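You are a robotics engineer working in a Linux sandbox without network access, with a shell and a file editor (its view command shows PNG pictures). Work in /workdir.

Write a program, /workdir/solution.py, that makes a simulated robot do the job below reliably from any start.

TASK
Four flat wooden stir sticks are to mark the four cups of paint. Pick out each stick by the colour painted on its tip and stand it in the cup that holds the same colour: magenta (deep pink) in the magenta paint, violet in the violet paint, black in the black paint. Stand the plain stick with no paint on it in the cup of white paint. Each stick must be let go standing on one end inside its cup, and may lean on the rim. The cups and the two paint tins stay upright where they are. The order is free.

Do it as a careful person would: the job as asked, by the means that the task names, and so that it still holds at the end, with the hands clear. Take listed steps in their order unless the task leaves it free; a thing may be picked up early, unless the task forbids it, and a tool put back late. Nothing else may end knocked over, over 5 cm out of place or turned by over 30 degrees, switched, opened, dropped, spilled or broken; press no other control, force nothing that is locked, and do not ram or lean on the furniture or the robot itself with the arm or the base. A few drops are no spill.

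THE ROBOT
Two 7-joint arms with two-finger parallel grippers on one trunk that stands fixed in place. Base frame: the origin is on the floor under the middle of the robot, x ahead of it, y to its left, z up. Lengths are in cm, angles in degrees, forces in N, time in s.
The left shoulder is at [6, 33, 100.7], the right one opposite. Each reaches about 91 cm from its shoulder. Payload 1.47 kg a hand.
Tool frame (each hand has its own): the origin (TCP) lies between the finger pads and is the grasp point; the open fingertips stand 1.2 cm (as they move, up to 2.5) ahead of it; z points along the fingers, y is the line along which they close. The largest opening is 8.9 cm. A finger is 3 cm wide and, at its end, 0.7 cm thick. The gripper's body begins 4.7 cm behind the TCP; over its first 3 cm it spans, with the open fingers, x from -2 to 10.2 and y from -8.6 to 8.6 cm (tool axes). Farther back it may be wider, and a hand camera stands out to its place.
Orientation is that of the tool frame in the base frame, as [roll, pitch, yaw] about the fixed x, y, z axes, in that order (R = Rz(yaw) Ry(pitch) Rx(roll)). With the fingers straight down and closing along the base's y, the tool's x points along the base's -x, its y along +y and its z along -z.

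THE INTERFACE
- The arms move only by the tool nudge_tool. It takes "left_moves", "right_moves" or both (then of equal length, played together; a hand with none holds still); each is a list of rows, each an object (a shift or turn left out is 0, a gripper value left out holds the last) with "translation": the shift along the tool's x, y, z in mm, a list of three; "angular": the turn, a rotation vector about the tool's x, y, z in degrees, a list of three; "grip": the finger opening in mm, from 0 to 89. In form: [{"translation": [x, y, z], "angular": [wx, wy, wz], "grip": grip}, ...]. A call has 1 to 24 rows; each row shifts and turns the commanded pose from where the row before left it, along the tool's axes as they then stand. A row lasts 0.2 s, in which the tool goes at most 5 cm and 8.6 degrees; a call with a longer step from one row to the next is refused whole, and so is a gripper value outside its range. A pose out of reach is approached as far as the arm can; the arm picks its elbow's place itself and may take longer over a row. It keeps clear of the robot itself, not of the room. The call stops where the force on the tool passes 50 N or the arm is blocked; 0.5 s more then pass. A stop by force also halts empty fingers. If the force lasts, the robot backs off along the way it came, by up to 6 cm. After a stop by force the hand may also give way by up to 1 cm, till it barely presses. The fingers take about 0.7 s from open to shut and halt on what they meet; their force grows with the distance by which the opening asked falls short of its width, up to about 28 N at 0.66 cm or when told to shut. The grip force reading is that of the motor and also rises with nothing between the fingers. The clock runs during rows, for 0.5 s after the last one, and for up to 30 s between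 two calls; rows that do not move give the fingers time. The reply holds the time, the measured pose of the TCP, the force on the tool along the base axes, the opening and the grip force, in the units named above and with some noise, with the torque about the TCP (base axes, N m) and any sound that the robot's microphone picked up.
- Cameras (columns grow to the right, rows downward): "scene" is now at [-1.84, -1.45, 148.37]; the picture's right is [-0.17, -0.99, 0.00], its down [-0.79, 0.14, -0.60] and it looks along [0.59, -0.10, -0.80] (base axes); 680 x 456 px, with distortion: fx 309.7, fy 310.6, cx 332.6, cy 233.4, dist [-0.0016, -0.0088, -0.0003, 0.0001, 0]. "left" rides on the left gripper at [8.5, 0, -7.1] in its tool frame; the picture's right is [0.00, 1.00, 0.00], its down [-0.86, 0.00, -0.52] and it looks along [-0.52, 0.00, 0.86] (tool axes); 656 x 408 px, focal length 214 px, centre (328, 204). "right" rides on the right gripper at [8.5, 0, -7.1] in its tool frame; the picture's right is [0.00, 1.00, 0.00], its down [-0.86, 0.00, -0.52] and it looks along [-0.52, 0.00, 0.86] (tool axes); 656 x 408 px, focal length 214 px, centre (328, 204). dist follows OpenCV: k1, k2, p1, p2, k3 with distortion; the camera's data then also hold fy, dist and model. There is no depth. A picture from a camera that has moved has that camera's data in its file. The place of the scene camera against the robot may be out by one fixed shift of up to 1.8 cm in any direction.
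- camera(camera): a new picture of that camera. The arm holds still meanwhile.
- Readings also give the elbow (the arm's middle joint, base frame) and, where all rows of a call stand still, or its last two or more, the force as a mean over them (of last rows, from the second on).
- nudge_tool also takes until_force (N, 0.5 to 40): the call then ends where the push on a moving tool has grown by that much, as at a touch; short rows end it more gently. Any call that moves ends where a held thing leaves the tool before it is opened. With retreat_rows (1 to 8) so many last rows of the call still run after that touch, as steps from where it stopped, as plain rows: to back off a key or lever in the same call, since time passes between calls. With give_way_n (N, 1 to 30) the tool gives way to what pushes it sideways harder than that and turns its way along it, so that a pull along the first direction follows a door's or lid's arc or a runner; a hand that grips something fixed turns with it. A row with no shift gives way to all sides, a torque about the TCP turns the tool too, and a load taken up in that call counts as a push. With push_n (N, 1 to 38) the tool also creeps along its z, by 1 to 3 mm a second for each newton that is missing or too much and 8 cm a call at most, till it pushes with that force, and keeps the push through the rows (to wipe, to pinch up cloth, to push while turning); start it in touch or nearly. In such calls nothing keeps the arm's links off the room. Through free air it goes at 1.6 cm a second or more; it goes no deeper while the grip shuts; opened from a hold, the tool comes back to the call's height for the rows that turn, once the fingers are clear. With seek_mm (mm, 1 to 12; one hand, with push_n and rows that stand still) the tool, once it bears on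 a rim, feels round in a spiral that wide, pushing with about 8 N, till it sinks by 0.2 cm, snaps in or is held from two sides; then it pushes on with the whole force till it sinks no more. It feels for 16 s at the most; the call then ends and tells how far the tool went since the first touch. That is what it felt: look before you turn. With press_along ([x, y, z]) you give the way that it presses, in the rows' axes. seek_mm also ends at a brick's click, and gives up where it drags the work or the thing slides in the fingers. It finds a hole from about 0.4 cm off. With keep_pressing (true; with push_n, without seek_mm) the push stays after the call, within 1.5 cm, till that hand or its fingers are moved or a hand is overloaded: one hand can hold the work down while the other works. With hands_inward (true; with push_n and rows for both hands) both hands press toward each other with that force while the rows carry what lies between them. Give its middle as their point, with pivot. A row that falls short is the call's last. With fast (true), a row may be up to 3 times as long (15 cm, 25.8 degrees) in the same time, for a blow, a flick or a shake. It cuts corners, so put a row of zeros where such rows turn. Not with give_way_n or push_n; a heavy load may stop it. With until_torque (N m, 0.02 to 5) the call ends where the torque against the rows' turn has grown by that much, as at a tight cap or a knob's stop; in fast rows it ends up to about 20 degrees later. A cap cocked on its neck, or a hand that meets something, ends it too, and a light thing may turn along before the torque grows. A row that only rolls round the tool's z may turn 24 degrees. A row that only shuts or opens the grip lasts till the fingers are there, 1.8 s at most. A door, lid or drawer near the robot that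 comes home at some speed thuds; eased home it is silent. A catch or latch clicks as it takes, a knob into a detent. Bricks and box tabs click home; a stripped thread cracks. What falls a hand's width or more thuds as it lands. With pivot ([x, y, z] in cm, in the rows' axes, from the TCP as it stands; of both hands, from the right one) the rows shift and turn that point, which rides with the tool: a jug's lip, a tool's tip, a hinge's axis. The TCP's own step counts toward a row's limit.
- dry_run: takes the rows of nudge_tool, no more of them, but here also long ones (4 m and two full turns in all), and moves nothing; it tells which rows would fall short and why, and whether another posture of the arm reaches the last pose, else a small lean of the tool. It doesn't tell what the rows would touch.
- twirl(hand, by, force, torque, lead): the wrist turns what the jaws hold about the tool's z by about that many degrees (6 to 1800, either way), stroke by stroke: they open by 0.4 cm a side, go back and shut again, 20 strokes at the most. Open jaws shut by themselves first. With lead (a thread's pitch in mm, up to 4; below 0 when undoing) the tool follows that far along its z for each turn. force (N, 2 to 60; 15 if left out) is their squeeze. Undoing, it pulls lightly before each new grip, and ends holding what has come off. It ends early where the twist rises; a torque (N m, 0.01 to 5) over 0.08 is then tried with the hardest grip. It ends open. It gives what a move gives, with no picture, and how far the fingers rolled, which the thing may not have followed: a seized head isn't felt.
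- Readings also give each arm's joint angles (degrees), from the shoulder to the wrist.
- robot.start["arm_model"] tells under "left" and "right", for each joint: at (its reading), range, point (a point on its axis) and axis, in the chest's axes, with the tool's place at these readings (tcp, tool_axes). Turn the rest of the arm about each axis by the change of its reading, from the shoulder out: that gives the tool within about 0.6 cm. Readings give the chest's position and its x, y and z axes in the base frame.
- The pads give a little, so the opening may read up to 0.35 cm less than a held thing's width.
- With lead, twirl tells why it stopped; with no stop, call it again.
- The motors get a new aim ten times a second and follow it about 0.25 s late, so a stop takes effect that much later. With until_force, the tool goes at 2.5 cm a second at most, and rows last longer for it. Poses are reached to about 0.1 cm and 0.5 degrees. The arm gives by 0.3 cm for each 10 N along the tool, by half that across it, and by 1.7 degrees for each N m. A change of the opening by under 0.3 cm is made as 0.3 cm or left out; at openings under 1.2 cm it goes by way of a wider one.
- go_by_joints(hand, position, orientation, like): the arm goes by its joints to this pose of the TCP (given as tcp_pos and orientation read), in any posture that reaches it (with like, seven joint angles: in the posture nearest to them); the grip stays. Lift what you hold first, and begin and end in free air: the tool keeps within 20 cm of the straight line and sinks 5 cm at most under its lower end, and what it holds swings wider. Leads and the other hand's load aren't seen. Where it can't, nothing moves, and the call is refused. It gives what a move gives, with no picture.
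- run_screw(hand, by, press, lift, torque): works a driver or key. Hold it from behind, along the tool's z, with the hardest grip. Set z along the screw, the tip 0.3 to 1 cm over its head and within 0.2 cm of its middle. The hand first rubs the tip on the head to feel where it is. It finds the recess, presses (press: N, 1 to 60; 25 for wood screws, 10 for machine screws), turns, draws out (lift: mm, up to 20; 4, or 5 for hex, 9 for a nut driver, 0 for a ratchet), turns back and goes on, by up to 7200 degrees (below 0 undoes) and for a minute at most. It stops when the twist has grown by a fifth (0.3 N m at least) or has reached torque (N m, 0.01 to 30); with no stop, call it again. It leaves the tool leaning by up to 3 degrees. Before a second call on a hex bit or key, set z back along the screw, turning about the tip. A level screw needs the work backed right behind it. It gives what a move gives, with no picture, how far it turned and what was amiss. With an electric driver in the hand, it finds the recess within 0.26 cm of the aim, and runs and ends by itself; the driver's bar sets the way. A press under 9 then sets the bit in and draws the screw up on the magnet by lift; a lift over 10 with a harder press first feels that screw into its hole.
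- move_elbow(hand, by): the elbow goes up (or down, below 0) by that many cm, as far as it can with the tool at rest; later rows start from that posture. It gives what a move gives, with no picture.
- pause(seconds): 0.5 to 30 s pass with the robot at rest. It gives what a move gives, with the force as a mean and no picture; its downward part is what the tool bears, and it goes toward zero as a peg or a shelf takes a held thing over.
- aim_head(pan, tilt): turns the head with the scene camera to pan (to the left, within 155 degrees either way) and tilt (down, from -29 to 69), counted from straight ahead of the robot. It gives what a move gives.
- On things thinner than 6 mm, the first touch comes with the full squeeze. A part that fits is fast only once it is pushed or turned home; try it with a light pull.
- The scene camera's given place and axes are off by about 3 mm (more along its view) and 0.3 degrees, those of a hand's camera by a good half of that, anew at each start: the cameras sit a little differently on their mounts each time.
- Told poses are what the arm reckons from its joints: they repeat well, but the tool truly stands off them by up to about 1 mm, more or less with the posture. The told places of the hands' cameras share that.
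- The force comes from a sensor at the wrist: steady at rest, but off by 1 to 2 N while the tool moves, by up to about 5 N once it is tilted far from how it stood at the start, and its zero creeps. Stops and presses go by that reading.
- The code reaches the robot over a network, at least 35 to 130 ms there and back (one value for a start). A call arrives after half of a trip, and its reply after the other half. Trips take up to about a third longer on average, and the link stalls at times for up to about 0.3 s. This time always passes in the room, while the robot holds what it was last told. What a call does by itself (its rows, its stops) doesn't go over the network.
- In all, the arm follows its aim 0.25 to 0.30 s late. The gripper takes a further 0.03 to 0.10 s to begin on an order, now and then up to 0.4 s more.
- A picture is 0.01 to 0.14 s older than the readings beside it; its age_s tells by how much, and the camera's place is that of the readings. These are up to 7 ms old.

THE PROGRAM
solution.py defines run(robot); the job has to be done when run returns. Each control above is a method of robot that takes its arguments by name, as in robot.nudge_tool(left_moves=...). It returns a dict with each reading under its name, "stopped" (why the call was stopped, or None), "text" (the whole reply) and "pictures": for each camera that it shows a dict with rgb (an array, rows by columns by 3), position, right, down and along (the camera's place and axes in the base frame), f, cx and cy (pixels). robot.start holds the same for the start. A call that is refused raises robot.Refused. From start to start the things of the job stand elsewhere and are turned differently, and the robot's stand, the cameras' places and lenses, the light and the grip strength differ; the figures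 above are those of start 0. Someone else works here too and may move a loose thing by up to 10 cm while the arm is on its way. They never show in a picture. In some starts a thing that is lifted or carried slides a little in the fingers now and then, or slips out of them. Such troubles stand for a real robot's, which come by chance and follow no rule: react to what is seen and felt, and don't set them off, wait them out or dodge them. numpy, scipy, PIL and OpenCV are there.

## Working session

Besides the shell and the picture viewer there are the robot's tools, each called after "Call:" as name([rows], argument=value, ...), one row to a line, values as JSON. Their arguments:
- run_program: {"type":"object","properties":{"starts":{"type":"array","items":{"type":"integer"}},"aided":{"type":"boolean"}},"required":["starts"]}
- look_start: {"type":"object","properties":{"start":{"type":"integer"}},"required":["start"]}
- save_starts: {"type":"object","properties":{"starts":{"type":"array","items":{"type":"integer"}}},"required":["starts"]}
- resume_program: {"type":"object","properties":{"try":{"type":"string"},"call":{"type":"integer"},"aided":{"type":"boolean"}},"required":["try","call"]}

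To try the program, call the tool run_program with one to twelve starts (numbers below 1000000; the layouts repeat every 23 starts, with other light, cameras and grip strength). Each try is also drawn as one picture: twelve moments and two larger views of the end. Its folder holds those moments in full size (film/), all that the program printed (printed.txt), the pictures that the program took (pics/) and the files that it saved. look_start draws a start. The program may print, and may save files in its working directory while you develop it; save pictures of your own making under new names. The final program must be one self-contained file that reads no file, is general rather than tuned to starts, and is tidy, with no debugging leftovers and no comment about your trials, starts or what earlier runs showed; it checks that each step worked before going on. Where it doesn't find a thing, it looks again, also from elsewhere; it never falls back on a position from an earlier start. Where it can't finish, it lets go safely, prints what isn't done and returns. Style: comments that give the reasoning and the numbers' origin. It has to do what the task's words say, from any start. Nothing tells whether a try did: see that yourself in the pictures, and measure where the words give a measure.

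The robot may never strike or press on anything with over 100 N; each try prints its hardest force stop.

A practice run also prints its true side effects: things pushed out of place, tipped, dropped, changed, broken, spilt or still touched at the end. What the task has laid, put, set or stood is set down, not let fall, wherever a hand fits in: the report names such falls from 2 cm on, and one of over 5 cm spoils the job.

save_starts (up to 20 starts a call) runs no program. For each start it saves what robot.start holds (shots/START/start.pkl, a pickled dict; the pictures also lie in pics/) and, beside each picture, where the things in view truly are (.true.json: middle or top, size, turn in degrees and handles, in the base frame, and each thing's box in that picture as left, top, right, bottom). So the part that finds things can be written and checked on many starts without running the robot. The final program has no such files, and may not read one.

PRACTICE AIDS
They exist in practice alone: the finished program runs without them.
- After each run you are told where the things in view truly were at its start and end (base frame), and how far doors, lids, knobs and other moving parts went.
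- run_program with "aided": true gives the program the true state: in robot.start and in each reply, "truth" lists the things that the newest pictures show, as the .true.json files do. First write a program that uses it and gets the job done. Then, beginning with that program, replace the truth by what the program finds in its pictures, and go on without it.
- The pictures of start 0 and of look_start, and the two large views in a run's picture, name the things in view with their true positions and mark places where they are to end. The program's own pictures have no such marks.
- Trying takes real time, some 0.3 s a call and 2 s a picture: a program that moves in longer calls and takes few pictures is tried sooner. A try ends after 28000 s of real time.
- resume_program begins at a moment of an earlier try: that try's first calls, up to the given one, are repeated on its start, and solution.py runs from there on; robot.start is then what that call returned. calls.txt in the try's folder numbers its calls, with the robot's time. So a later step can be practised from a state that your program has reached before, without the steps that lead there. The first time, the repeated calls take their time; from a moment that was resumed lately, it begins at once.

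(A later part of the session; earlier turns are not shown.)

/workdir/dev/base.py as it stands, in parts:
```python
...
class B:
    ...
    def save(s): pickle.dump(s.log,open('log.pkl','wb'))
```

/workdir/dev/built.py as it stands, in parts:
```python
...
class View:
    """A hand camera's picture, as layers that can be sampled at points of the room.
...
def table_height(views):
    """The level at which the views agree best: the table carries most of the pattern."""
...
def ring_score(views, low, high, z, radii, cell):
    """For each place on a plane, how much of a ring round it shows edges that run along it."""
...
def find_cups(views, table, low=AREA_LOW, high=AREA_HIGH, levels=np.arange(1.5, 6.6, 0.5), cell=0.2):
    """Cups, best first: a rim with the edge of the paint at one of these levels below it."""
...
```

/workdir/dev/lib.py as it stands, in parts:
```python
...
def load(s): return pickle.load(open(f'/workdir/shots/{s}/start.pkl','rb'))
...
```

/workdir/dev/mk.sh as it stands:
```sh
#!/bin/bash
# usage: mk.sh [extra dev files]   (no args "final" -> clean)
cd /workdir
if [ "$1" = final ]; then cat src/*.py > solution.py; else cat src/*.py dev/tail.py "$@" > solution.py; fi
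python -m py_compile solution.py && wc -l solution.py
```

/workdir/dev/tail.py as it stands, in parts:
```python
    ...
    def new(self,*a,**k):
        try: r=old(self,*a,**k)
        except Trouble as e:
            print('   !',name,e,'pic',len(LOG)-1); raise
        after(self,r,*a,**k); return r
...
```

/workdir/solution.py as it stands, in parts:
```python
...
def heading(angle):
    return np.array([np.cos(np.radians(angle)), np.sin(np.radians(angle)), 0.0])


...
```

```bash
cd /workdir; grep -v '^$' runs/020_start92/printed.txt | sed 's/ q=.*//' | cut -c1-150 | grep -v "move step 3.5" | head -60
```

```text
SURVEY 3 table 75.8 tins [ 53.2 -42.6] [55.2 30.2] cups ('violet', array([ 52.8, -11.8]), 3.0) ('black', array([53. ,  3.8]), 3.0) ('white', array([ 5
     magenta sc 0.87 c [50.66 32.53 87.96] yaw -10.5 rise 0.7  ERR [-0.14  0.23  0.06] true yaw -10.0 tilt 1
     violet sc 0.76 c [ 50.36 -12.01  82.43] yaw 0.5 rise -51.8  ERR [-0.24 -0.01  0.03] true yaw 1.0 tilt 52
     black sc 0.75 c [50.37  3.89 82.35] yaw -0.5 rise -52.1  ERR [-0.23  0.09 -0.05] true yaw -1.0 tilt 52
     white sc 0.73 c [ 50.4  -29.31  82.48] yaw -0.5 rise -50.9  ERR [-0.3  -0.21 -0.02] true yaw 0.0 tilt 51
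  azimuth left 0
GRASP magenta left Grasp(end=-1, slant=46, inset=1.8, deep=True, opening=3.3)
  stick 4 magenta sc 0.87 c [50.65 32.5  87.99] yaw -10.1 rise 0.0  ERR [-0.15  0.2   0.09] true yaw -10.0 tilt 1
   t=272.5 left move step 0.8 touch 3.0->False at [42.21 34.12 91.62] err [-0.08  0.13 -0.  ] az -10 pitch 46
  stick 5 magenta sc 0.89 c [50.73 32.46 88.11] yaw -10.2 rise 0.0  ERR [-0.07  0.16  0.21] true yaw -10.0 tilt 1
   t=274.1 left move step 0.8 touch 3.0->False at [42.35 34.   89.77] err [-0.02  0.04  0.03] az -10 pitch 46
   t=275.9 left move step 0.2 touch 3.0->False at [42.37 33.9  88.64] err [ 0.   -0.06 -0.1 ] az -10 pitch 46
   t=278.1 left move step 1.0 touch None->False at [42.4  33.89 91.7 ] err [-0.05  0.   -0.02] az -10 pitch 46
   ! move stopped in row 5 (left hand): the held thing left the tool; the commanded pose is now the measured one pic 5
Looking again: stopped in row 5 (left hand): the held thing left the tool; the commanded pose is now the measured one.
   t=281.5 left move step 2.0 touch None->False at [ 47.14  33.02 105.34] err [-0.01  0.    0.09] az -10 pitch 46
SURVEY 9 table 75.8 tins [ 53.  -42.6] [55.4 30.2] cups ('violet', array([ 52.8, -11.6]), 3.0) ('black', array([53. ,  3.8]), 3.0) ('white', array([ 5
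     violet sc 0.74 c [ 50.3  -12.04  82.38] yaw 0.2 rise -52.3  ERR [-0.3  -0.04 -0.02] true yaw 1.0 tilt 52
     black sc 0.77 c [50.19  3.86 82.46] yaw -0.3 rise -51.9  ERR [-0.41  0.06  0.06] true yaw -1.0 tilt 52
     white sc 0.72 c [ 50.45 -29.32  82.41] yaw 1.0 rise -47.3  ERR [-0.25 -0.22 -0.09] true yaw 0.0 tilt 51
     magenta sc 0.89 c [53.26 32.27 87.88] yaw -10.0 rise -0.4  ERR [-0.04  0.17 -0.02] true yaw -10.0 tilt 0
  azimuth left 0
GRASP magenta left Grasp(end=-1, slant=46, inset=1.8, deep=True, opening=3.3)
  stick 10 magenta sc 0.89 c [53.23 32.28 87.87] yaw -10.2 rise 0.0  ERR [-0.07  0.18 -0.03] true yaw -10.0 tilt 0
   t=311.6 left move step 0.8 touch 3.0->False at [44.75 33.79 91.53] err [-0.12  0.01  0.03] az -10 pitch 46
  stick 11 magenta sc 0.88 c [53.24 32.22 87.86] yaw -10.0 rise 0.0  ERR [-0.06  0.12 -0.04] true yaw -10.0 tilt 0
   t=313.2 left move step 0.8 touch 3.0->False at [44.85 33.75 89.45] err [-0.02  0.05 -0.04] az -10 pitch 46
   t=314.7 left move step 0.2 touch 3.0->False at [44.92 33.69 88.51] err [ 0.05 -0.01  0.02] az -10 pitch 46
   t=316.9 left move step 1.0 touch None->False at [44.84 33.66 91.57] err [-0.07 -0.02  0.06] az -10 pitch 46
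   t=318.0 left move step 1.0 touch None->False at [47.4  33.22 92.41] err [ 0.05 -0.03 -0.1 ] az -10 pitch 46
   t=319.8 left move step 2.5 touch None->False at [ 47.33  33.24 105.32] err [-0.02 -0.01  0.07] az -10 pitch 46
  azimuth left 0
   t=322.5 left move step 2.5 touch None->False at [ 52.96  17.26 105.21] err [-0.03 -0.14 -0.04] az 0 pitch 104
  held 12 tool [5.83 0.01 6.47] slant 46.2 magenta sc 0.88 c [57.05 17.24 97.52] yaw -0.7 rise -57.8  ERR [ 0.15  0.04 -0.08] true yaw -3.0 tilt 58
  cup 12 magenta [53.5  17.3  75.75] ERR [0.2 0. ]
   t=325.9 left move step 0.8 touch 3.0->False at [53.02 17.41 98.84] err [ 0.03  0.07 -0.  ] az 0 pitch 104
  held 13 tool [ 5.79 -0.02  6.45] slant 45.8 magenta sc 0.89 c [57.16 17.41 91.23] yaw -1.7 rise -57.6  ERR [ 0.06  0.11 -0.07] true yaw -3.0 tilt 58
  cup 13 magenta [53.5  17.3  75.75] ERR [0.2 0. ]
   t=329.1 left move step 0.8 touch 3.0->False at [47.02 17.3  98.77] err [ 0.05 -0.04 -0.01] az 0 pitch 103
  cup 14 magenta [53.4  17.3  75.75] ERR [0.1 0. ]
   t=332.6 left move step 0.8 touch 3.0->False at [46.93 17.32 91.73] err [ 0.06 -0.02  0.05] az 0 pitch 103
   t=339.9 left move step 0.05 touch 1.0->True at [46.89 17.31 90.29] err [ 0.02 -0.03  1.81] az 0 pitch 103
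   t=343.1 left move step 0.05 touch 1.0->True at [46.86 17.33 90.32] err [-0.01 -0.01  1.84] az 0 pitch 103
  cup 15 magenta [53.4  17.3  75.75] ERR [0.1 0. ]
   t=345.5 left move step 1.5 touch None->False at [45.61 17.3  95.35] err [-0.04 -0.03 -0.03] az 0 pitch 103
STOOD 17 magenta sc 0.76 c [51.09 17.37 82.35] yaw -0.6 rise -49.7  ERR [ 0.19  0.17 -0.05] true yaw -2.0 tilt 52
   t=349.3 left move step 2.0 touch None->False at [ 51.72  29.27 105.36] err [ 0.02  0.03 -0.02] az -0 pitch 103
SURVEY 21 table 75.8 tins [ 53.2 -42.8] [55.4 30.2] cups ('violet', array([ 53. , -11.8]), 3.0) ('black', array([53.2,  3.6]), 3.0) ('white', array([ 
     violet sc 0.75 c [ 50.33 -12.11  82.42] yaw -0.1 rise -52.5  ERR [-0.27 -0.11  0.02] true yaw 1.0 tilt 52
     black sc 0.74 c [50.32  3.77 82.38] yaw -2.5 rise -52.4  ERR [-0.28 -0.03 -0.02] true yaw -1.0 tilt 52
     white sc 0.71 c [ 50.57 -29.42  82.4 ] yaw 1.5 rise -49.0  ERR [-0.13 -0.32 -0.1 ] true yaw 0.0 tilt 51
     magenta sc 0.74 c [50.79 17.3  82.38] yaw -1.7 rise -51.5  ERR [-0.11  0.1  -0.02] true yaw -2.0 tilt 52
All four sticks stand in their cups.
REAL 184 s
```

```bash
cd /workdir; dev/mk.sh final; diff dev/final_017.py solution.py; awk 'length>120' solution.py | wc -l; md5sum solution.py; cp solution.py dev/final_021.py
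```

```text
1067 solution.py
925,926c925,942
<         arm.move(self.source.shifted(3 * UP), 1.0)
<         arm.move(self.source.at_height(self.table + CARRY), 2.5)
---
>         self.lift(stick)
> 
>     def lift(self, stick):
>         """Raise the stick from where it lay.
> 
>         The tins stand close to the table's edge.  A stick that hung out over a lid by more than
>         its width is first drawn back along its length, so that it isn't raised over the floor.
>         """
>         arm, pose = self.arm, self.source.shifted(3 * UP)
>         arm.move(pose, 1.0)
>         way = heading(bearing(stick.along))
>         for tin in self.tins:
>             on_lid = tin.distance(stick.centre) < 1 and stick.centre[2] > self.table + TIN_HEIGHT - 1
>             off_middle = (tin.foot - stick.centre) @ way
>             if on_lid and abs(off_middle) > STICK_WIDTH:
>                 pose = pose.shifted(off_middle * way + UP)      # the fingertips reach 2 cm under the stick
>                 arm.move(pose, 1.0)
>         arm.move(pose.at_height(self.table + CARRY), 2.5)
0
9abdb908a904174ff87a961db86ef832  solution.py
```

Call:
run_program(starts=[104,105,106,107,108,109,110,111,112,113,114,115])

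```text
start 104: the program ran to its end; ended at 237 s after 156 calls; force stops 0; side effects: none; picture: runs/021_start104/film.png
truly, at the start (base frame, cm): magenta-tipped stir stick middle [56.7, 27.8, 87.9], turned 0.0 degrees; cup of magenta paint middle [50.6, 15.1, 79.6], turned -159.0 degrees; violet-tipped stir stick middle [54.7, -44.2, 87.9], turned 0.0 degrees; cup of violet paint middle [48.7, -13.3, 79.6], turned 174.0 degrees; black-tipped stir stick middle [57.0, 23.8, 87.9], turned 0.0 degrees; cup of black paint middle [53.6, 0.7, 79.6], turned -2.0 degrees; spare stir stick middle [55.0, -48.2, 87.9], turned 0.0 degrees; cup of white paint middle [44.3, -29.5, 79.6], turned 104.0 degrees; primer tin middle [57.0, 26.3, 81.9], turned -90.0 degrees
truly, at the end (base frame, cm): magenta-tipped stir stick middle [48.2, 15.4, 82.4], turned -2.0 degrees; cup of magenta paint middle [50.6, 15.1, 79.6], turned -159.0 degrees; violet-tipped stir stick middle [46.3, -13.4, 82.4], turned -1.0 degrees; cup of violet paint middle [48.7, -13.3, 79.6], turned 174.0 degrees; black-tipped stir stick middle [51.2, 0.8, 82.4], turned -3.0 degrees; cup of black paint middle [53.6, 0.7, 79.6], turned -2.0 degrees; spare stir stick middle [41.8, -29.6, 82.5], turned 0.0 degrees; cup of white paint middle [44.3, -29.5, 79.6], turned 104.0 degrees; primer tin middle [57.0, 26.3, 81.9], turned -90.0 degrees; wood stain tin middle [55.0, -45.7, 81.9], turned -90.0 degrees; spirit level middle [68.5, -56.0, 78.6], turned -90.0 degrees; sponge middle [81.0, -46.0, 77.6]; new canvas middle [76.5, -27.0, 78.0], turned -87.0 degrees; flat brush middle [79.0, -63.0, 76.8], turned -90.0 degrees
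truly, parts that move: paint tray turns from 0 (shut) to 360 (open) degrees: 0 at the start, 0 to 0 on the way, 0 at the end
All four sticks stand in their cups.

start 105: the program ran to its end; ended at 247 s after 158 calls; force stops 0; side effects: none; picture: runs/021_start105/film.png
truly, at the start (base frame, cm): magenta-tipped stir stick middle [61.7, 22.2, 87.9], turned 0.0 degrees; cup of magenta paint middle [50.5, 11.4, 79.6], turned -112.0 degrees; violet-tipped stir stick middle [59.7, -49.8, 87.9], turned 0.0 degrees; cup of violet paint middle [52.6, -22.6, 79.6], turned -105.0 degrees; black-tipped stir stick middle [62.0, 18.2, 87.9], turned 0.0 degrees; cup of black paint middle [57.7, -5.0, 79.6], turned 92.0 degrees; spare stir stick middle [60.0, -53.8, 87.9], turned 0.0 degrees; cup of white paint middle [59.9, -36.7, 79.6], turned 120.0 degrees; wood stain tin middle [60.0, -51.3, 81.9], turned -90.0 degrees; spirit level middle [73.5, -56.0, 78.6], turned -90.0 degrees
truly, at the end (base frame, cm): magenta-tipped stir stick middle [48.1, 11.4, 82.4], turned 4.0 degrees; cup of magenta paint middle [50.5, 11.4, 79.6], turned -112.0 degrees; violet-tipped stir stick middle [50.2, -22.7, 82.4], turned 1.0 degrees; cup of violet paint middle [52.6, -22.6, 79.6], turned -105.0 degrees; black-tipped stir stick middle [56.5, -7.1, 82.4], turned 55.0 degrees; cup of black paint middle [57.7, -5.0, 79.6], turned 92.0 degrees; spare stir stick middle [57.4, -36.8, 82.4], turned 0.0 degrees; cup of white paint middle [59.9, -36.7, 79.6], turned 120.0 degrees; wood stain tin middle [60.0, -51.3, 81.9], turned -90.0 degrees; primer tin middle [62.0, 20.7, 81.9], turned -90.0 degrees; spirit level middle [73.5, -56.0, 78.6], turned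 -90.0 degrees; sponge middle [86.0, -46.0, 77.6]
truly, parts that move: dial turns from 0 (shut) to 355 (open) degrees: 0 at the start, 0 to 0 on the way, 0 at the end
All four sticks stand in their cups.

start 106: the program ran to its end; ended at 371 s after 228 calls; force stops 0; side effects: none; picture: runs/021_start106/film.png
truly, at the start (base frame, cm): magenta-tipped stir stick middle [67.1, 31.5, 87.9], turned 0.0 degrees; cup of magenta paint middle [64.4, 17.1, 79.6], turned 58.0 degrees; cup of violet paint middle [65.3, -9.3, 79.6], turned 33.0 degrees; black-tipped stir stick middle [67.4, 27.5, 87.9], turned 0.0 degrees; cup of black paint middle [53.9, -4.4, 79.6], turned 103.0 degrees; spare stir stick middle [65.4, -44.5, 87.9], turned 0.0 degrees; cup of white paint middle [53.2, -26.1, 79.6], turned 85.0 degrees; wood stain tin middle [65.4, -42.0, 81.9], turned -90.0 degrees
truly, at the end (base frame, cm): magenta-tipped stir stick middle [62.6, 15.4, 82.4], turned 38.0 degrees; cup of magenta paint middle [64.4, 17.1, 79.6], turned 58.0 degrees; violet-tipped stir stick middle [64.9, -6.9, 82.4], turned -83.0 degrees; cup of violet paint middle [65.3, -9.3, 79.6], turned 33.0 degrees; black-tipped stir stick middle [51.7, -5.6, 82.4], turned 20.0 degrees; cup of black paint middle [53.9, -4.4, 79.6], turned 103.0 degrees; spare stir stick middle [50.7, -26.0, 82.4], turned -1.0 degrees; cup of white paint middle [53.2, -26.1, 79.6], turned 85.0 degrees; wood stain tin middle [65.4, -42.0, 81.9], turned -90.0 degrees; primer tin middle [67.4, 30.0, 81.9], turned -90.0 degrees
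truly, parts that move: paint tray turns from 0 (shut) to 360 (open) degrees: 0 at the start, 0 to 0 on the way, 0 at the end; dial turns from 0 (shut) to 355 (open) degrees: 0 at the start, 0 to 0 on the way, 0 at the end
Looking again: the cup of white paint is not where it was.
Looking again: the cup of white paint is not where it was.
Looking again: the cup of white paint is not where it was.
Looking again: the cup of white paint is not where it was.
Looking again: the cup of white paint is not where it was.
All four sticks stand in their cups.

start 107: the program ran to its end; ended at 273 s after 181 calls; force stops 0; side effects: none; picture: runs/021_start107/film.png
truly, at the start (base frame, cm): magenta-tipped stir stick middle [49.2, 41.5, 87.9], turned 0.0 degrees; cup of magenta paint middle [44.5, 25.0, 79.6], turned -90.0 degrees; violet-tipped stir stick middle [47.2, -30.5, 87.9], turned 0.0 degrees; cup of violet paint middle [45.0, -1.1, 79.6], turned -90.0 degrees; black-tipped stir stick middle [49.5, 37.5, 87.9], turned 0.0 degrees; cup of black paint middle [45.8, 10.4, 79.6], turned 164.0 degrees; spare stir stick middle [47.5, -34.5, 87.9], turned 0.0 degrees; cup of white paint middle [47.5, -18.7, 79.6], turned 77.0 degrees; wood stain tin middle [47.5, -32.0, 81.9], turned -90.0 degrees; primer tin middle [49.5, 40.0, 81.9], turned -90.0 degrees; new canvas middle [76.5, -22.0, 78.0], turned -87.0 degrees
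truly, at the end (base frame, cm): magenta-tipped stir stick middle [42.1, 25.0, 82.4], turned -1.0 degrees; cup of magenta paint middle [44.5, 25.0, 79.6], turned -90.0 degrees; violet-tipped stir stick middle [46.7, -2.9, 82.4], turned 142.0 degrees; cup of violet paint middle [45.0, -1.1, 79.6], turned -90.0 degrees; black-tipped stir stick middle [43.4, 10.4, 82.4], turned 0.0 degrees; cup of black paint middle [45.8, 10.4, 79.6], turned 164.0 degrees; spare stir stick middle [49.5, -20.3, 82.5], turned 141.0 degrees; cup of white paint middle [47.5, -18.7, 79.6], turned 77.0 degrees; primer tin middle [49.5, 40.0, 81.9], turned -90.0 degrees; wood stain tin middle [47.5, -32.0, 81.9], turned -90.0 degrees; spirit level middle [68.5, -51.0, 78.6], turned -90.0 degrees; sponge middle [81.0, -41.0, 77.6]; flat brush middle [79.0, -58.0, 76.8], turned -90.0 degrees; medium pump middle [85.1, -76.0, 93.9], slid to -0.0 (shut 0.0, open 1.3)
truly, parts that move: dial turns from 0 (shut) to 355 (open) degrees: 0 at the start, 0 to 0 on the way, 0 at the end; medium pump slides from 0 (shut) to 13 (open) mm: -0 at the start, -0 to -0 on the way, -0 at the end
All four sticks stand in their cups.

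start 108: the program ran to its end; ended at 248 s after 158 calls; force stops 0; side effects: none; picture: runs/021_start108/film.png
truly, at the start (base frame, cm): magenta-tipped stir stick middle [56.7, 32.3, 87.9], turned 0.0 degrees; cup of magenta paint middle [45.3, 21.6, 79.6], turned -50.0 degrees; violet-tipped stir stick middle [54.7, -39.7, 87.9], turned 0.0 degrees; cup of violet paint middle [45.3, -8.8, 79.6], turned -164.0 degrees; black-tipped stir stick middle [57.0, 28.3, 87.9], turned 0.0 degrees; cup of black paint middle [50.6, 1.8, 79.6], turned 80.0 degrees; spare stir stick middle [55.0, -43.7, 87.9], turned 0.0 degrees; cup of white paint middle [51.1, -21.5, 79.6], turned -95.0 degrees; primer tin middle [57.0, 30.8, 81.9], turned -90.0 degrees; wood stain tin middle [55.0, -41.2, 81.9], turned -90.0 degrees
truly, at the end (base frame, cm): magenta-tipped stir stick middle [42.9, 21.5, 82.4], turned 0.0 degrees; cup of magenta paint middle [45.3, 21.6, 79.6], turned -50.0 degrees; violet-tipped stir stick middle [42.9, -8.8, 82.4], turned 0.0 degrees; cup of violet paint middle [45.3, -8.8, 79.6], turned -164.0 degrees; black-tipped stir stick middle [48.2, 1.5, 82.4], turned 0.0 degrees; cup of black paint middle [50.6, 1.8, 79.6], turned 80.0 degrees; spare stir stick middle [48.6, -21.5, 82.5], turned 0.0 degrees; cup of white paint middle [51.1, -21.5, 79.6], turned -95.0 degrees; wood stain tin middle [55.0, -41.2, 81.9], turned -90.0 degrees; primer tin middle [57.0, 30.8, 81.9], turned -90.0 degrees; spirit level middle [68.5, -51.0, 78.6], turned -90.0 degrees; sponge middle [81.0, -41.0, 77.6]; flat brush middle [79.0, -58.0, 76.8], turned -90.0 degrees; medium pump middle [85.1, -76.0, 93.9], slid to -0.0 (shut 0.0, open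 1.3)
truly, parts that move: paint tray turns from 0 (shut) to 360 (open) degrees: 0 at the start, 0 to 0 on the way, 0 at the end; medium pump slides from 0 (shut) to 13 (open) mm: -0 at the start, -0 to -0 on the way, -0 at the end
All four sticks stand in their cups.

start 109: the program ran to its end; ended at 375 s after 221 calls; force stops 0; side effects: stick on the floor; stick was dropped, not set down; picture: runs/021_start109/film.png
truly, at the start (base frame, cm): magenta-tipped stir stick middle [61.7, 35.6, 87.9], turned 0.0 degrees; cup of magenta paint middle [55.4, 13.8, 79.6], turned 88.0 degrees; violet-tipped stir stick middle [59.7, -36.4, 87.9], turned 0.0 degrees; cup of violet paint middle [52.5, -5.3, 79.6], turned -71.0 degrees; black-tipped stir stick middle [62.0, 31.6, 87.9], turned 0.0 degrees; cup of black paint middle [57.0, 5.1, 79.6], turned -90.0 degrees; spare stir stick middle [60.0, -40.4, 87.9], turned 0.0 degrees; cup of white paint middle [56.7, -26.1, 79.6], turned -19.0 degrees; wood stain tin middle [60.0, -37.9, 81.9], turned -90.0 degrees
truly, at the end (base frame, cm): magenta-tipped stir stick middle [12.3, 29.3, 0.1], turned 29.0 degrees; cup of magenta paint middle [55.4, 13.8, 79.6], turned 88.0 degrees; violet-tipped stir stick middle [50.1, -5.4, 82.4], turned -2.0 degrees; cup of violet paint middle [52.5, -5.3, 79.6], turned -71.0 degrees; black-tipped stir stick middle [54.5, 5.2, 82.4], turned 0.0 degrees; cup of black paint middle [57.0, 5.1, 79.6], turned -90.0 degrees; spare stir stick middle [54.2, -26.1, 82.4], turned 0.0 degrees; cup of white paint middle [56.7, -26.1, 79.6], turned -19.0 degrees; wood stain tin middle [60.0, -37.9, 81.9], turned -90.0 degrees; primer tin middle [62.0,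 34.1, 81.9], turned -90.0 degrees; spirit level middle [73.5, -61.0, 78.6], turned -90.0 degrees; new canvas middle [81.5, -32.0, 78.0], turned -87.0 degrees
truly, parts that move: paint tray turns from 0 (shut) to 360 (open) degrees: 0 at the start, 0 to 0 on the way, 0 at the end
Looking again: stopped in row 5 (right hand): the held thing left the tool; the commanded pose is now the measured one.
Looking again: stopped in row 1 (left hand): the held thing left the tool; the commanded pose is now the measured one.
Not done: no stick was seen to stand in the magenta paint.

start 110: the program ran to its end; ended at 236 s after 155 calls; force stops 0; side effects: none; picture: runs/021_start110/film.png
truly, at the start (base frame, cm): magenta-tipped stir stick middle [51.7, 33.0, 87.9], turned 0.0 degrees; cup of magenta paint middle [44.0, 18.1, 79.6], turned 83.0 degrees; violet-tipped stir stick middle [49.7, -39.0, 87.9], turned 0.0 degrees; cup of violet paint middle [47.0, -11.5, 79.6], turned -90.0 degrees; black-tipped stir stick middle [52.0, 29.0, 87.9], turned 0.0 degrees; cup of black paint middle [46.9, -0.8, 79.6], turned -133.0 degrees; spare stir stick middle [50.0, -43.0, 87.9], turned 0.0 degrees; cup of white paint middle [39.8, -23.4, 79.6], turned 141.0 degrees; wood stain tin middle [50.0, -40.5, 81.9], turned -90.0 degrees; primer tin middle [52.0, 31.5, 81.9], turned -90.0 degrees
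truly, at the end (base frame, cm): magenta-tipped stir stick middle [41.6, 18.2, 82.4], turned -2.0 degrees; cup of magenta paint middle [44.1, 18.1, 79.6], turned 83.0 degrees; violet-tipped stir stick middle [44.6, -11.6, 82.4], turned 1.0 degrees; cup of violet paint middle [47.1, -11.5, 79.6], turned -90.0 degrees; black-tipped stir stick middle [44.5, -0.9, 82.4], turned 0.0 degrees; cup of black paint middle [46.9, -0.8, 79.6], turned -133.0 degrees; spare stir stick middle [37.2, -23.5, 82.6], turned 1.0 degrees; cup of white paint middle [39.8, -23.4, 79.6], turned 141.0 degrees; primer tin middle [52.0, 31.5, 81.9], turned -90.0 degrees; wood stain tin middle [50.0, -40.5, 81.9], turned -90.0 degrees; spirit level middle [63.5, -51.0, 78.6], turned -90.0 degrees; sponge middle [76.0, -41.0, 77.6]; flat brush middle [74.0, -58.0, 76.8], turned -90.0 degrees; medium pump middle [80.1, -76.0, 93.9], slid to -0.0 (shut 0.0, open 1.3); new canvas middle [71.5, -22.0, 78.0], turned -87.0 degrees; cup of varnish middle [62.0, -78.0, 79.6], turned -90.0 degrees
truly, parts that move: paint tray turns from 0 (shut) to 360 (open) degrees: 0 at the start, 0 to 0 on the way, 0 at the end; medium pump slides from 0 (shut) to 13 (open) mm: -0 at the start, -0 to -0 on the way, -0 at the end
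All four sticks stand in their cups.

start 111: the program ran to its end; ended at 265 s after 171 calls; force stops 0; side effects: none; picture: runs/021_start111/film.png
truly, at the start (base frame, cm): magenta-tipped stir stick middle [51.7, 24.9, 87.9], turned 0.0 degrees; cup of magenta paint middle [44.7, 3.6, 79.6], turned -77.0 degrees; violet-tipped stir stick middle [49.7, -47.1, 87.9], turned 0.0 degrees; cup of violet paint middle [44.2, -22.8, 79.6], turned -141.0 degrees; black-tipped stir stick middle [52.0, 20.9, 87.9], turned 0.0 degrees; cup of black paint middle [41.4, -8.2, 79.6], turned -8.0 degrees; spare stir stick middle [50.0, -51.1, 87.9], turned 0.0 degrees; cup of white paint middle [43.5, -34.2, 79.6], turned 71.0 degrees; wood stain tin middle [50.0, -48.6, 81.9], turned -90.0 degrees; spirit level middle [63.5, -51.0, 78.6], turned -90.0 degrees; new canvas middle [71.5, -22.0, 78.0], turned -87.0 degrees; primer tin middle [52.0, 23.4, 81.9], turned -90.0 degrees; sponge middle [76.0, -41.0, 77.6]
truly, at the end (base frame, cm): magenta-tipped stir stick middle [46.5, 5.2, 82.4], turned -140.0 degrees; cup of magenta paint middle [44.7, 3.6, 79.6], turned -77.0 degrees; violet-tipped stir stick middle [41.8, -22.8, 82.4], turned 1.0 degrees; cup of violet paint middle [44.2, -22.8, 79.6], turned -141.0 degrees; black-tipped stir stick middle [39.0, -8.3, 82.3], turned 0.0 degrees; cup of black paint middle [41.4, -8.2, 79.6], turned -8.0 degrees; spare stir stick middle [41.1, -34.2, 82.4], turned 0.0 degrees; cup of white paint middle [43.5, -34.2, 79.6], turned 71.0 degrees; primer tin middle [52.0, 23.4, 81.9], turned -90.0 degrees; wood stain tin middle [50.0, -48.6, 81.9], turned -90.0 degrees; spirit level middle [63.5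, -51.0, 78.6], turned -90.0 degrees; sponge middle [76.0, -41.0, 77.6]; flat brush middle [74.0, -58.0, 76.8], turned -90.0 degrees; medium pump middle [80.1, -76.0, 93.9], slid to -0.0 (shut 0.0, open 1.3); new canvas middle [71.5, -22.0, 78.0], turned -87.0 degrees; cup of varnish middle [62.0, -78.0, 79.6], turned -90.0 degrees
truly, parts that move: paint tray turns from 0 (shut) to 360 (open) degrees: 0 at the start, 0 to 0 on the way, 0 at the end; medium pump slides from 0 (shut) to 13 (open) mm: -0 at the start, -0 to -0 on the way, -0 at the end
All four sticks stand in their cups.

start 112: the program ran to its end; ended at 254 s after 160 calls; force stops 0; side effects: none; picture: runs/021_start112/film.png
truly, at the start (base frame, cm): magenta-tipped stir stick middle [56.7, 18.5, 87.9], turned 0.0 degrees; cup of magenta paint middle [54.0, -2.4, 79.6], turned 83.0 degrees; violet-tipped stir stick middle [54.7, -53.5, 87.9], turned 0.0 degrees; cup of violet paint middle [53.3, -29.5, 79.6], turned -123.0 degrees; black-tipped stir stick middle [57.0, 14.5, 87.9], turned 0.0 degrees; cup of black paint middle [48.6, -15.5, 79.6], turned 165.0 degrees; spare stir stick middle [55.0, -57.5, 87.9], turned 0.0 degrees; cup of white paint middle [52.8, -43.5, 79.6], turned 173.0 degrees; wood stain tin middle [55.0, -55.0, 81.9], turned -90.0 degrees; primer tin middle [57.0, 17.0, 81.9], turned -90.0 degrees; spirit level middle [68.5, -56.0, 78.6], turned -90.0 degrees
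truly, at the end (base frame, cm): magenta-tipped stir stick middle [51.7, -3.4, 82.4], turned 18.0 degrees; cup of magenta paint middle [54.0, -2.4, 79.6], turned 83.0 degrees; violet-tipped stir stick middle [51.0, -29.4, 82.4], turned 0.0 degrees; cup of violet paint middle [53.4, -29.5, 79.6], turned -123.0 degrees; black-tipped stir stick middle [47.3, -17.6, 82.4], turned 60.0 degrees; cup of black paint middle [48.6, -15.5, 79.6], turned 165.0 degrees; spare stir stick middle [50.3, -43.7, 82.4], turned 0.0 degrees; cup of white paint middle [52.8, -43.5, 79.6], turned 173.0 degrees; wood stain tin middle [55.0, -55.0, 81.9], turned -90.0 degrees; primer tin middle [57.0, 17.0, 81.9], turned -90.0 degrees; spirit level middle [68.5, -56.0, 78.6], turned -90.0 degrees; sponge middle [81.0, -46.0, 77.6]; new canvas middle [76.5, -27.0, 78.0], turned -87.0 degrees; flat brush middle [79.0, -63.0, 76.8], turned -90.0 degrees
truly, parts that move: dial turns from 0 (shut) to 355 (open) degrees: 0 at the start, 0 to 0 on the way, 0 at the end
All four sticks stand in their cups.

start 113: the program ran to its end; ended at 245 s after 158 calls; force stops 0; side effects: none; picture: runs/021_start113/film.png
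truly, at the start (base frame, cm): magenta-tipped stir stick middle [54.9, 36.5, 87.9], turned 0.0 degrees; cup of magenta paint middle [50.9, 21.9, 79.6], turned -32.0 degrees; violet-tipped stir stick middle [52.9, -35.5, 87.9], turned 0.0 degrees; cup of violet paint middle [53.4, -7.1, 79.6], turned 82.0 degrees; black-tipped stir stick middle [55.2, 32.5, 87.9], turned 0.0 degrees; cup of black paint middle [50.0, 8.1, 79.6], turned 167.0 degrees; spare stir stick middle [53.2, -39.5, 87.9], turned 0.0 degrees; cup of white paint middle [49.6, -24.6, 79.6], turned -15.0 degrees; primer tin middle [55.2, 35.0, 81.9], turned -90.0 degrees; wood stain tin middle [53.2, -37.0, 81.9], turned -90.0 degrees
truly, at the end (base frame, cm): magenta-tipped stir stick middle [48.5, 21.7, 82.4], turned 1.0 degrees; cup of magenta paint middle [51.0, 21.9, 79.6], turned -32.0 degrees; violet-tipped stir stick middle [51.0, -7.3, 82.4], turned -3.0 degrees; cup of violet paint middle [53.4, -7.1, 79.6], turned 82.0 degrees; black-tipped stir stick middle [47.6, 8.2, 82.4], turned 1.0 degrees; cup of black paint middle [50.1, 8.1, 79.6], turned 167.0 degrees; spare stir stick middle [47.1, -24.6, 82.4], turned 0.0 degrees; cup of white paint middle [49.6, -24.6, 79.6], turned -15.0 degrees; primer tin middle [55.2, 35.0, 81.9], turned -90.0 degrees; wood stain tin middle [53.2, -37.0, 81.9], turned -90.0 degrees; spirit level middle [73.5, -56.0, 78.6], turned -90.0 degrees; sponge middle [86.0, -46.0, 77.6]
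All four sticks stand in their cups.

start 114: the program ran to its end; ended at 252 s after 158 calls; force stops 0; side effects: none; picture: runs/021_start114/film.png
truly, at the start (base frame, cm): magenta-tipped stir stick middle [56.7, 20.6, 87.9], turned 0.0 degrees; cup of magenta paint middle [44.1, 2.7, 79.6], turned 24.0 degrees; violet-tipped stir stick middle [54.7, -51.4, 87.9], turned 0.0 degrees; cup of violet paint middle [49.3, -23.7, 79.6], turned 10.0 degrees; black-tipped stir stick middle [57.0, 16.6, 87.9], turned 0.0 degrees; cup of black paint middle [48.1, -12.0, 79.6], turned 83.0 degrees; spare stir stick middle [55.0, -55.4, 87.9], turned 0.0 degrees; cup of white paint middle [53.2, -40.4, 79.6], turned -124.0 degrees; wood stain tin middle [55.0, -52.9, 81.9], turned -90.0 degrees; primer tin middle [57.0, 19.1, 81.9], turned -90.0 degrees
truly, at the end (base frame, cm): magenta-tipped stir stick middle [41.7, 2.7, 82.4], turned 0.0 degrees; cup of magenta paint middle [44.1, 2.7, 79.6], turned 24.0 degrees; violet-tipped stir stick middle [46.9, -23.7, 82.4], turned -1.0 degrees; cup of violet paint middle [49.4, -23.7, 79.6], turned 10.0 degrees; black-tipped stir stick middle [45.8, -12.9, 82.4], turned 21.0 degrees; cup of black paint middle [48.1, -12.0, 79.6], turned 83.0 degrees; spare stir stick middle [50.8, -40.4, 82.4], turned 0.0 degrees; cup of white paint middle [53.2, -40.4, 79.6], turned -124.0 degrees; primer tin middle [57.0, 19.1, 81.9], turned -90.0 degrees; wood stain tin middle [55.0, -52.9, 81.9], turned -90.0 degrees; spirit level middle [68.5, -56.0, 78.6], turned -90.0 degrees; sponge middle [81.0, -46.0, 77.6]; new canvas middle [76.5, -27.0, 78.0], turned -87.0 degrees; flat brush middle [79.0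, -63.0, 76.8], turned -90.0 degrees
truly, parts that move: dial turns from 0 (shut) to 355 (open) degrees: 0 at the start, 0 to 0 on the way, 0 at the end
All four sticks stand in their cups.

start 115: the program ran to its end; ended at 292 s after 182 calls; force stops 0; side effects: none; picture: runs/021_start115/film.png
truly, at the start (base frame, cm): magenta-tipped stir stick middle [55.0, 31.5, 87.9], turned 0.0 degrees; cup of magenta paint middle [53.3, 17.3, 79.6], turned 77.0 degrees; violet-tipped stir stick middle [53.0, -40.5, 87.9], turned 0.0 degrees; cup of violet paint middle [53.0, -11.7, 79.6], turned -134.0 degrees; black-tipped stir stick middle [55.3, 27.5, 87.9], turned 0.0 degrees; cup of black paint middle [53.0, 3.7, 79.6], turned 136.0 degrees; spare stir stick middle [53.3, -44.5, 87.9], turned 0.0 degrees; cup of white paint middle [53.2, -29.1, 79.6], turned 58.0 degrees; wood stain tin middle [53.3, -42.0, 81.9], turned -90.0 degrees; primer tin middle [55.3, 30.0, 81.9], turned -90.0 degrees
truly, at the end (base frame, cm): magenta-tipped stir stick middle [50.9, 17.0, 82.4], turned 1.0 degrees; cup of magenta paint middle [53.4, 17.3, 79.6], turned 77.0 degrees; violet-tipped stir stick middle [50.6, -11.7, 82.4], turned 3.0 degrees; cup of violet paint middle [53.0, -11.7, 79.6], turned -134.0 degrees; black-tipped stir stick middle [50.5, 3.7, 82.4], turned 0.0 degrees; cup of black paint middle [53.0, 3.7, 79.6], turned 136.0 degrees; spare stir stick middle [50.7, -28.9, 82.5], turned -1.0 degrees; cup of white paint middle [53.2, -29.1, 79.6], turned 58.0 degrees; wood stain tin middle [53.3, -42.0, 81.9], turned -90.0 degrees; primer tin middle [55.3, 30.0, 81.9], turned -90.0 degrees
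Looking again: stopped in row 5 (right hand): the held thing left the tool; the commanded pose is now the measured one.
All four sticks stand in their cups.
```

```bash
cd /workdir; awk '{printf "%s:%s:%s  ", $1,$2,substr($4,1,3)} END{print ""}' runs/021_start109/calls.txt | tr -s ' ' '\n' | sed -n 95,205p | tr '\n' ' '; echo; cat > dev/t_pics.py <<'EOF'
import glob, json, sys, numpy as np
d=sys.argv[1]; lo,hi=int(sys.argv[2]),int(sys.argv[3])
for f in sorted(glob.glob(d+'/pics/*_*.json')):
    if 'scene' in f or 'true' in f: continue
    n=f.split('/')[-1][:-5]
    if not lo<=int(n[:3])<=hi: continue
    j=json.load(open(f))
    p=np.array(j['position']); a=np.array(j['along']); r=np.array(j['right']); down=np.array(j['down'])
    z=0.855*a-0.519*down; x=-0.519*a-0.855*down
    tcp=p-8.5*x+7.1*z; az=np.degrees(np.arctan2(r[1],r[0]))+90
    h=np.array([np.cos(np.radians(az)),np.sin(np.radians(az)),0])
    if tcp[2]<107: print(n, tcp.round(1), 'az %.0f pitch %.0f'%(az,np.degrees(np.arctan2(-z[2],z@h))))
EOF
python dev/t_pics.py runs/021_start109 0 999; echo; python dev/t_pics.py runs/021_start106 0 999 | grep right
```

```text
95:160.7:nud 96:162.2:nud 97:163.5:nud 98:163.6:cam 99:165.0:nud 100:165.1:cam 101:166.0:nud 102:167.9:nud 103:168.8:go_ 104:170.1:nud 105:170.6:dry 106:170.9:dry 107:172.5:nud 108:173.9:nud 109:173.9:cam 110:180.4:nud 111:180.5:cam 112:182.1:nud 113:183.7:nud 114:184.7:nud 115:186.1:nud 116:187.9:nud 117:188.1:dry 118:188.8:nud 119:189.6:nud 120:190.8:nud 121:191.6:go_ 122:193.2:nud 123:194.8:nud 124:194.8:cam 125:197.0:nud 126:197.0:cam 127:199.8:nud 128:199.8:cam 129:202.1:nud 130:202.1:cam 131:211.9:nud 132:212.1:cam 133:214.2:nud 134:214.2:cam 135:216.6:nud 136:216.7:cam 137:218.9:nud 138:218.9:cam 139:228.5:nud 140:228.6:cam 141:230.6:nud 142:230.6:cam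 143:232.8:nud 144:232.9:cam 145:235.1:nud 146:235.2:cam 147:245.5:nud 148:245.6:cam 149:247.6:nud 150:247.7:cam 151:250.3:nud 152:250.3:cam 153:253.4:nud 154:253.4:cam 155:261.3:dry 156:261.5:dry 157:262.7:nud 158:264.1:nud 159:264.1:cam 160:270.7:nud 161:270.7:cam 162:272.3:nud 163:274.1:nud 164:275.1:nud 165:276.3:nud 166:278.3:nud 167:278.5:dry 168:281.1:nud 169:281.1:cam 170:284.6:nud 171:284.6:cam 172:287.8:nud 173:287.8:cam 174:291.3:nud 175:296.7:nud 176:298.9:nud 177:299.8:nud 178:302.6:nud 179:302.6:cam 180:303.7:nud 181:305.1:nud 182:306.5:nud 183:306.5:cam 184:308.0:nud 185:308.0:cam 186:309.0:nud 187:310.8:nud 188:311.9:go_ 189:313.1:nud 190:314.7:nud 191:314.8:cam 192:316.8:nud 193:316.8:cam 194:319.6:nud 195:319.6:cam 196:321.9:nud 197:321.9:cam 198:332.7:nud 199:332.8:cam 200:335.6:nud 201:335.6:cam 202:338.6:nud 203:338.7:cam 204:341.7:nud 205:341.7:cam 
018_right [ 51.2 -36.  105.5] az -1 pitch 46
021_right [ 51.2 -36.2  91.4] az -1 pitch 46
047_right [ 50.9 -35.5 105.4] az 5 pitch 46
050_right [ 50.8 -35.5  91.6] az 5 pitch 46
060_right [ 52.3  -5.2 105.4] az -0 pitch 103
062_right [51.6 -5.3 98.9] az 0 pitch 102
065_right [45.6 -5.3 99. ] az 0 pitch 101
073_right [45.8 -5.4 90.1] az -0 pitch 101
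077_right [ 50.6  -5.3 105.4] az -0 pitch 101
079_right [ 50.5 -17.4 105.4] az -1 pitch 101
090_left [ 53.8  31.8 105.4] az -0 pitch 46
093_left [53.6 31.8 91.5] az -0 pitch 46
102_left [ 56.5   5.3 105.4] az -0 pitch 104
105_left [56.6  5.2 98.8] az 0 pitch 102
107_left [50.6  5.2 98.8] az -0 pitch 102
114_left [50.6  5.3 90.1] az 0 pitch 102
119_left [ 55.4   5.2 105.4] az 0 pitch 102
121_left [ 55.3  17.3 105.4] az 0 pitch 102
131_left [ 53.6  35.8 105.3] az 0 pitch 46
133_left [53.4 35.7 91.5] az -0 pitch 46
187_right [ 51.5 -40.3 105.5] az -0 pitch 46
189_right [ 51.6 -40.3  91.5] az 0 pitch 46
198_right [ 56.3 -25.9 105.4] az 0 pitch 103
200_right [ 56.  -26.   98.8] az 0 pitch 100
202_right [ 50.  -26.1  98.7] az 0 pitch 100
209_right [ 50.2 -26.1  90.1] az 0 pitch 100
213_right [ 55.  -26.1 105.4] az 0 pitch 100
216_right [ 54.9 -38.1 105.4] az 0 pitch 100

000_right [ 40.7 -21.8 105.9] az 180 pitch 90
061_right [ 56.9 -40.4 105.6] az -0 pitch 46
064_right [ 56.9 -40.4  91.4] az -1 pitch 46
074_right [ 65.3  -8.9 105.6] az -80 pitch 104
076_right [65.3 -9.2 99. ] az -80 pitch 103
079_right [64.3 -3.  98.9] az -80 pitch 103
087_right [64.1 -3.  90.2] az -80 pitch 104
091_right [ 65.   -7.7 105.7] az -80 pitch 104
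093_right [ 65.  -19.6 105.7] az -80 pitch 103
104_right [ 57.2 -44.3 105.5] az -1 pitch 46
107_right [ 57.2 -44.4  91.6] az 0 pitch 46
116_right [ 52.8 -25.9 105.6] az -0 pitch 103
132_right [ 52.7 -25.9 105.6] az 0 pitch 104
148_right [ 52.7 -26.  105.6] az 0 pitch 103
164_right [ 52.8 -25.8 105.6] az -0 pitch 103
179_right [ 52.9 -26.  105.6] az -0 pitch 104
195_right [ 52.8 -25.6 105.6] az 0 pitch 104
197_right [ 53.  -26.1  99. ] az 0 pitch 103
199_right [ 46.9 -25.9  99. ] az 0 pitch 103
206_right [ 46.8 -26.   90.1] az 0 pitch 103
210_right [ 51.5 -25.9 105.6] az 0 pitch 103
212_right [ 51.6 -37.9 105.6] az 0 pitch 103
```

```bash
cd /workdir; python - <<'EOF'
from PIL import Image
o=Image.new('RGB',(1312,408))
o.paste(Image.open('runs/021_start106/pics/116_right.png'),(0,0)); o.paste(Image.open('runs/021_start106/pics/197_right.png'),(656,0)); o.save('dev/v106.png')
EOF
cat > dev/t_106.py <<'EOF'
import sys, json, numpy as np, importlib.util
from PIL import Image
sys.path.insert(0,'/workdir'); import solution as S
def load(f,opening):
    j=json.load(open(f+'.json')); j['rgb']=np.array(Image.open(f+'.png').convert('RGB'))
    p=np.array(j['position']); a=np.array(j['along']); r=np.array(j['right']); down=np.array(j['down'])
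    z=0.855*a-0.519*down; x=-0.519*a-0.855*down
    return S.View(j,p-8.5*x+7.1*z,np.column_stack([x,r,z]),opening)
if __name__=='__main__':
    d='runs/021_start106/pics/'
    V=[load(d+n,8.9) for n in ('005_left','007_left','010_right','012_right')]
    table=S.table_height(V); cups=S.find_cups(V,table); print(table,[(c.paint,c.foot[:2].round(1),c.level) for c in cups])
    old=[c for c in cups if c.paint=='white'][0]
    for n in (116,132,148,164,179,195,197,199,206):
        v=load(d+f'{n}_right',1.8)
        low,high=old.foot-2,old.foot+2
        rim,grid=S.ring_score([v],low,high,table+S.CUP_HEIGHT,[S.CUP_RIM_RADIUS],0.1)
        out=[]
        for level in np.arange(1.5,6.6,0.5):
            r=np.interp(level,[0,S.CUP_HEIGHT],[S.CUP_FOOT_RADIUS,S.CUP_RIM_RADIUS])-0.12
            out.append((rim+S.ring_score([v],low,high,table+level,[r],0.1)[0]).max())
        c=S.find_cups([v],table,low,high,old.level+np.array([-.5,0,.5]),0.1)
        print(n,'rim %.2f'%rim.max(),np.round(out,2),[(x.paint,x.foot[:2].round(1)) for x in c])
EOF
python dev/t_106.py
```

```text
76.15 [('white', array([ 53.2, -26. ]), np.float64(5.0)), ('black', array([54. , -4.4]), np.float64(3.0)), ('magenta', array([64.4, 17. ]), np.float64(3.0)), ('violet', array([65.2, -9.4]), np.float64(3.0))]
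116 rim 0.13 [0.12 0.13 0.13 0.14 0.15 0.16 0.2  0.21 0.22 0.21 0.19] []
132 rim 0.11 [0.12 0.11 0.13 0.11 0.12 0.15 0.19 0.22 0.19 0.18 0.17] []
148 rim 0.15 [0.13 0.13 0.14 0.15 0.16 0.19 0.23 0.23 0.22 0.23 0.2 ] []
164 rim 0.13 [0.12 0.12 0.12 0.13 0.15 0.17 0.21 0.23 0.23 0.22 0.21] []
179 rim 0.11 [0.12 0.11 0.11 0.14 0.13 0.14 0.18 0.23 0.23 0.2  0.18] []
195 rim 0.16 [0.17 0.15 0.15 0.16 0.18 0.21 0.25 0.24 0.25 0.26 0.24] [('white', array([ 53.3, -26.2]))]
197 rim 0.14 [0.13 0.12 0.13 0.12 0.13 0.14 0.19 0.24 0.23 0.22 0.21] [('white', array([ 53.2, -26. ]))]
199 rim 0.15 [0.14 0.16 0.15 0.17 0.2  0.24 0.32 0.38 0.26 0.28 0.26] [('white', array([ 53.2, -26. ]))]
206 rim 0.14 [0.14 0.14 0.14 0.14 0.15 0.16 0.2  0.34 0.28 0.25 0.19] [('white', array([ 53.2, -26. ]))]
```

View /workdir/dev/v106.png

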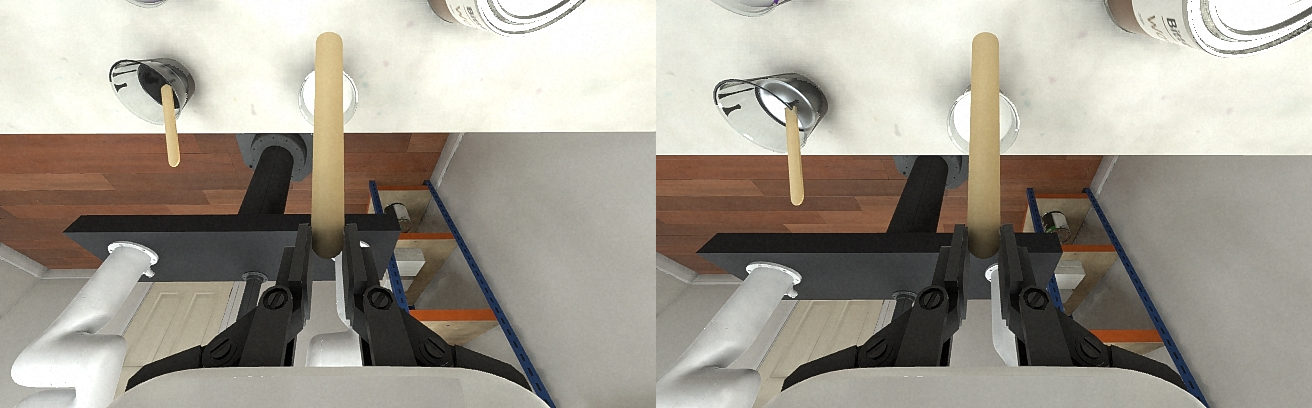

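```bash
cd /workdir; cat > dev/t_cupconf.py <<'EOF'
# scores of the single-view cup check: true place against places with no cup
import sys, glob, pickle, numpy as np
sys.path.insert(0,'/workdir'); sys.path.insert(0,'/workdir/dev')
import solution as S
from scipy.spatial.transform import Rotation
from multiprocessing import Pool
def score(v,table,foot,level):
    low,high=foot-2,foot+2
    rim,grid=S.ring_score([v],low,high,table+S.CUP_HEIGHT,[S.CUP_RIM_RADIUS],0.1)
    d=[S.ring_score([v],low,high,table+l,[np.interp(l,[0,S.CUP_HEIGHT],[S.CUP_FOOT_RADIUS,S.CUP_RIM_RADIUS])-0.12],0.1)[0] for l in level+np.array([-.5,0,.5])]
    s=rim+np.max(d,0); i=np.unravel_index(s.argmax(),s.shape); return s.max(),grid[i][:2]
def one(f):
    import cv2; cv2.setNumThreads(1)
    out=[]; rng=np.random.default_rng(1)
    for e in pickle.load(open(f,'rb')):
        if e['tag'] not in('measure','check_cup') or not e['truth']: continue
        h=e['cam']; r=e['read']; R=Rotation.from_euler('xyz',r[h+'_orientation'],degrees=True).as_matrix(); tcp=np.array(r[h+'_tcp_pos'])
        v=S.View(e['pic'],tcp,R,r[h+'_width'])
        cups=[t for t in e['truth'] if t['name'].startswith('cup of') and 'paint' in t['name']]
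        if not cups: continue
        aim=tcp+R@np.array([5.8,0,6.5]); c=min(cups,key=lambda t:np.linalg.norm(np.array(t['centre'][:2])-aim[:2]))
        p=c['name'].split()[2]; foot=np.array([*c['centre'][:2],76.0]); level=5.0 if p=='white' else 3.0
        if np.linalg.norm(foot[:2]-aim[:2])>9: continue
        s,at=score(v,76.0,foot,level); fs=[]
        for k in range(3):
            d=rng.uniform(3.5,10); g=foot+d*S.heading(rng.uniform(0,360))
            if min(np.abs(np.array(t['centre'][:2])-g[:2]).max() for t in cups)>2.8: fs.append(score(v,76.0,g,level)[0])
        out.append((p,s,np.linalg.norm(at-foot[:2]),fs))
    return out
if __name__=='__main__':
    with Pool(4) as P: R=sum(P.map(one,sorted(glob.glob('runs/01[0456]_*/log.pkl'))),[])
    for p in S.PAINTS:
        s=np.array([r[1] for r in R if r[0]==p]); e=np.array([r[2] for r in R if r[0]==p]); f=np.array(sum((r[3] for r in R if r[0]==p),[]))
        print(p,len(s),'true',np.percentile(s,[0,2,10,50]).round(2),'err',np.percentile(e,[50,98,100]).round(2),'empty',len(f),np.percentile(f,[50,90,99,100]).round(2))
EOF
timeout 550 python dev/t_cupconf.py
```

```text
magenta 173 true [0.27 0.3  0.36 0.45] err [0.22 0.5  0.51] empty 514 [0.07 0.11 0.15 0.18]
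violet 192 true [0.28 0.3  0.34 0.41] err [0.22 0.51 0.6 ] empty 568 [0.07 0.11 0.17 0.2 ]
black 177 true [0.29 0.33 0.36 0.43] err [0.3  0.51 0.67] empty 529 [0.07 0.11 0.14 0.17]
white 138 true [0.27 0.28 0.31 0.38] err [0.2  0.51 0.71] empty 410 [0.06 0.1  0.15 0.19]
```

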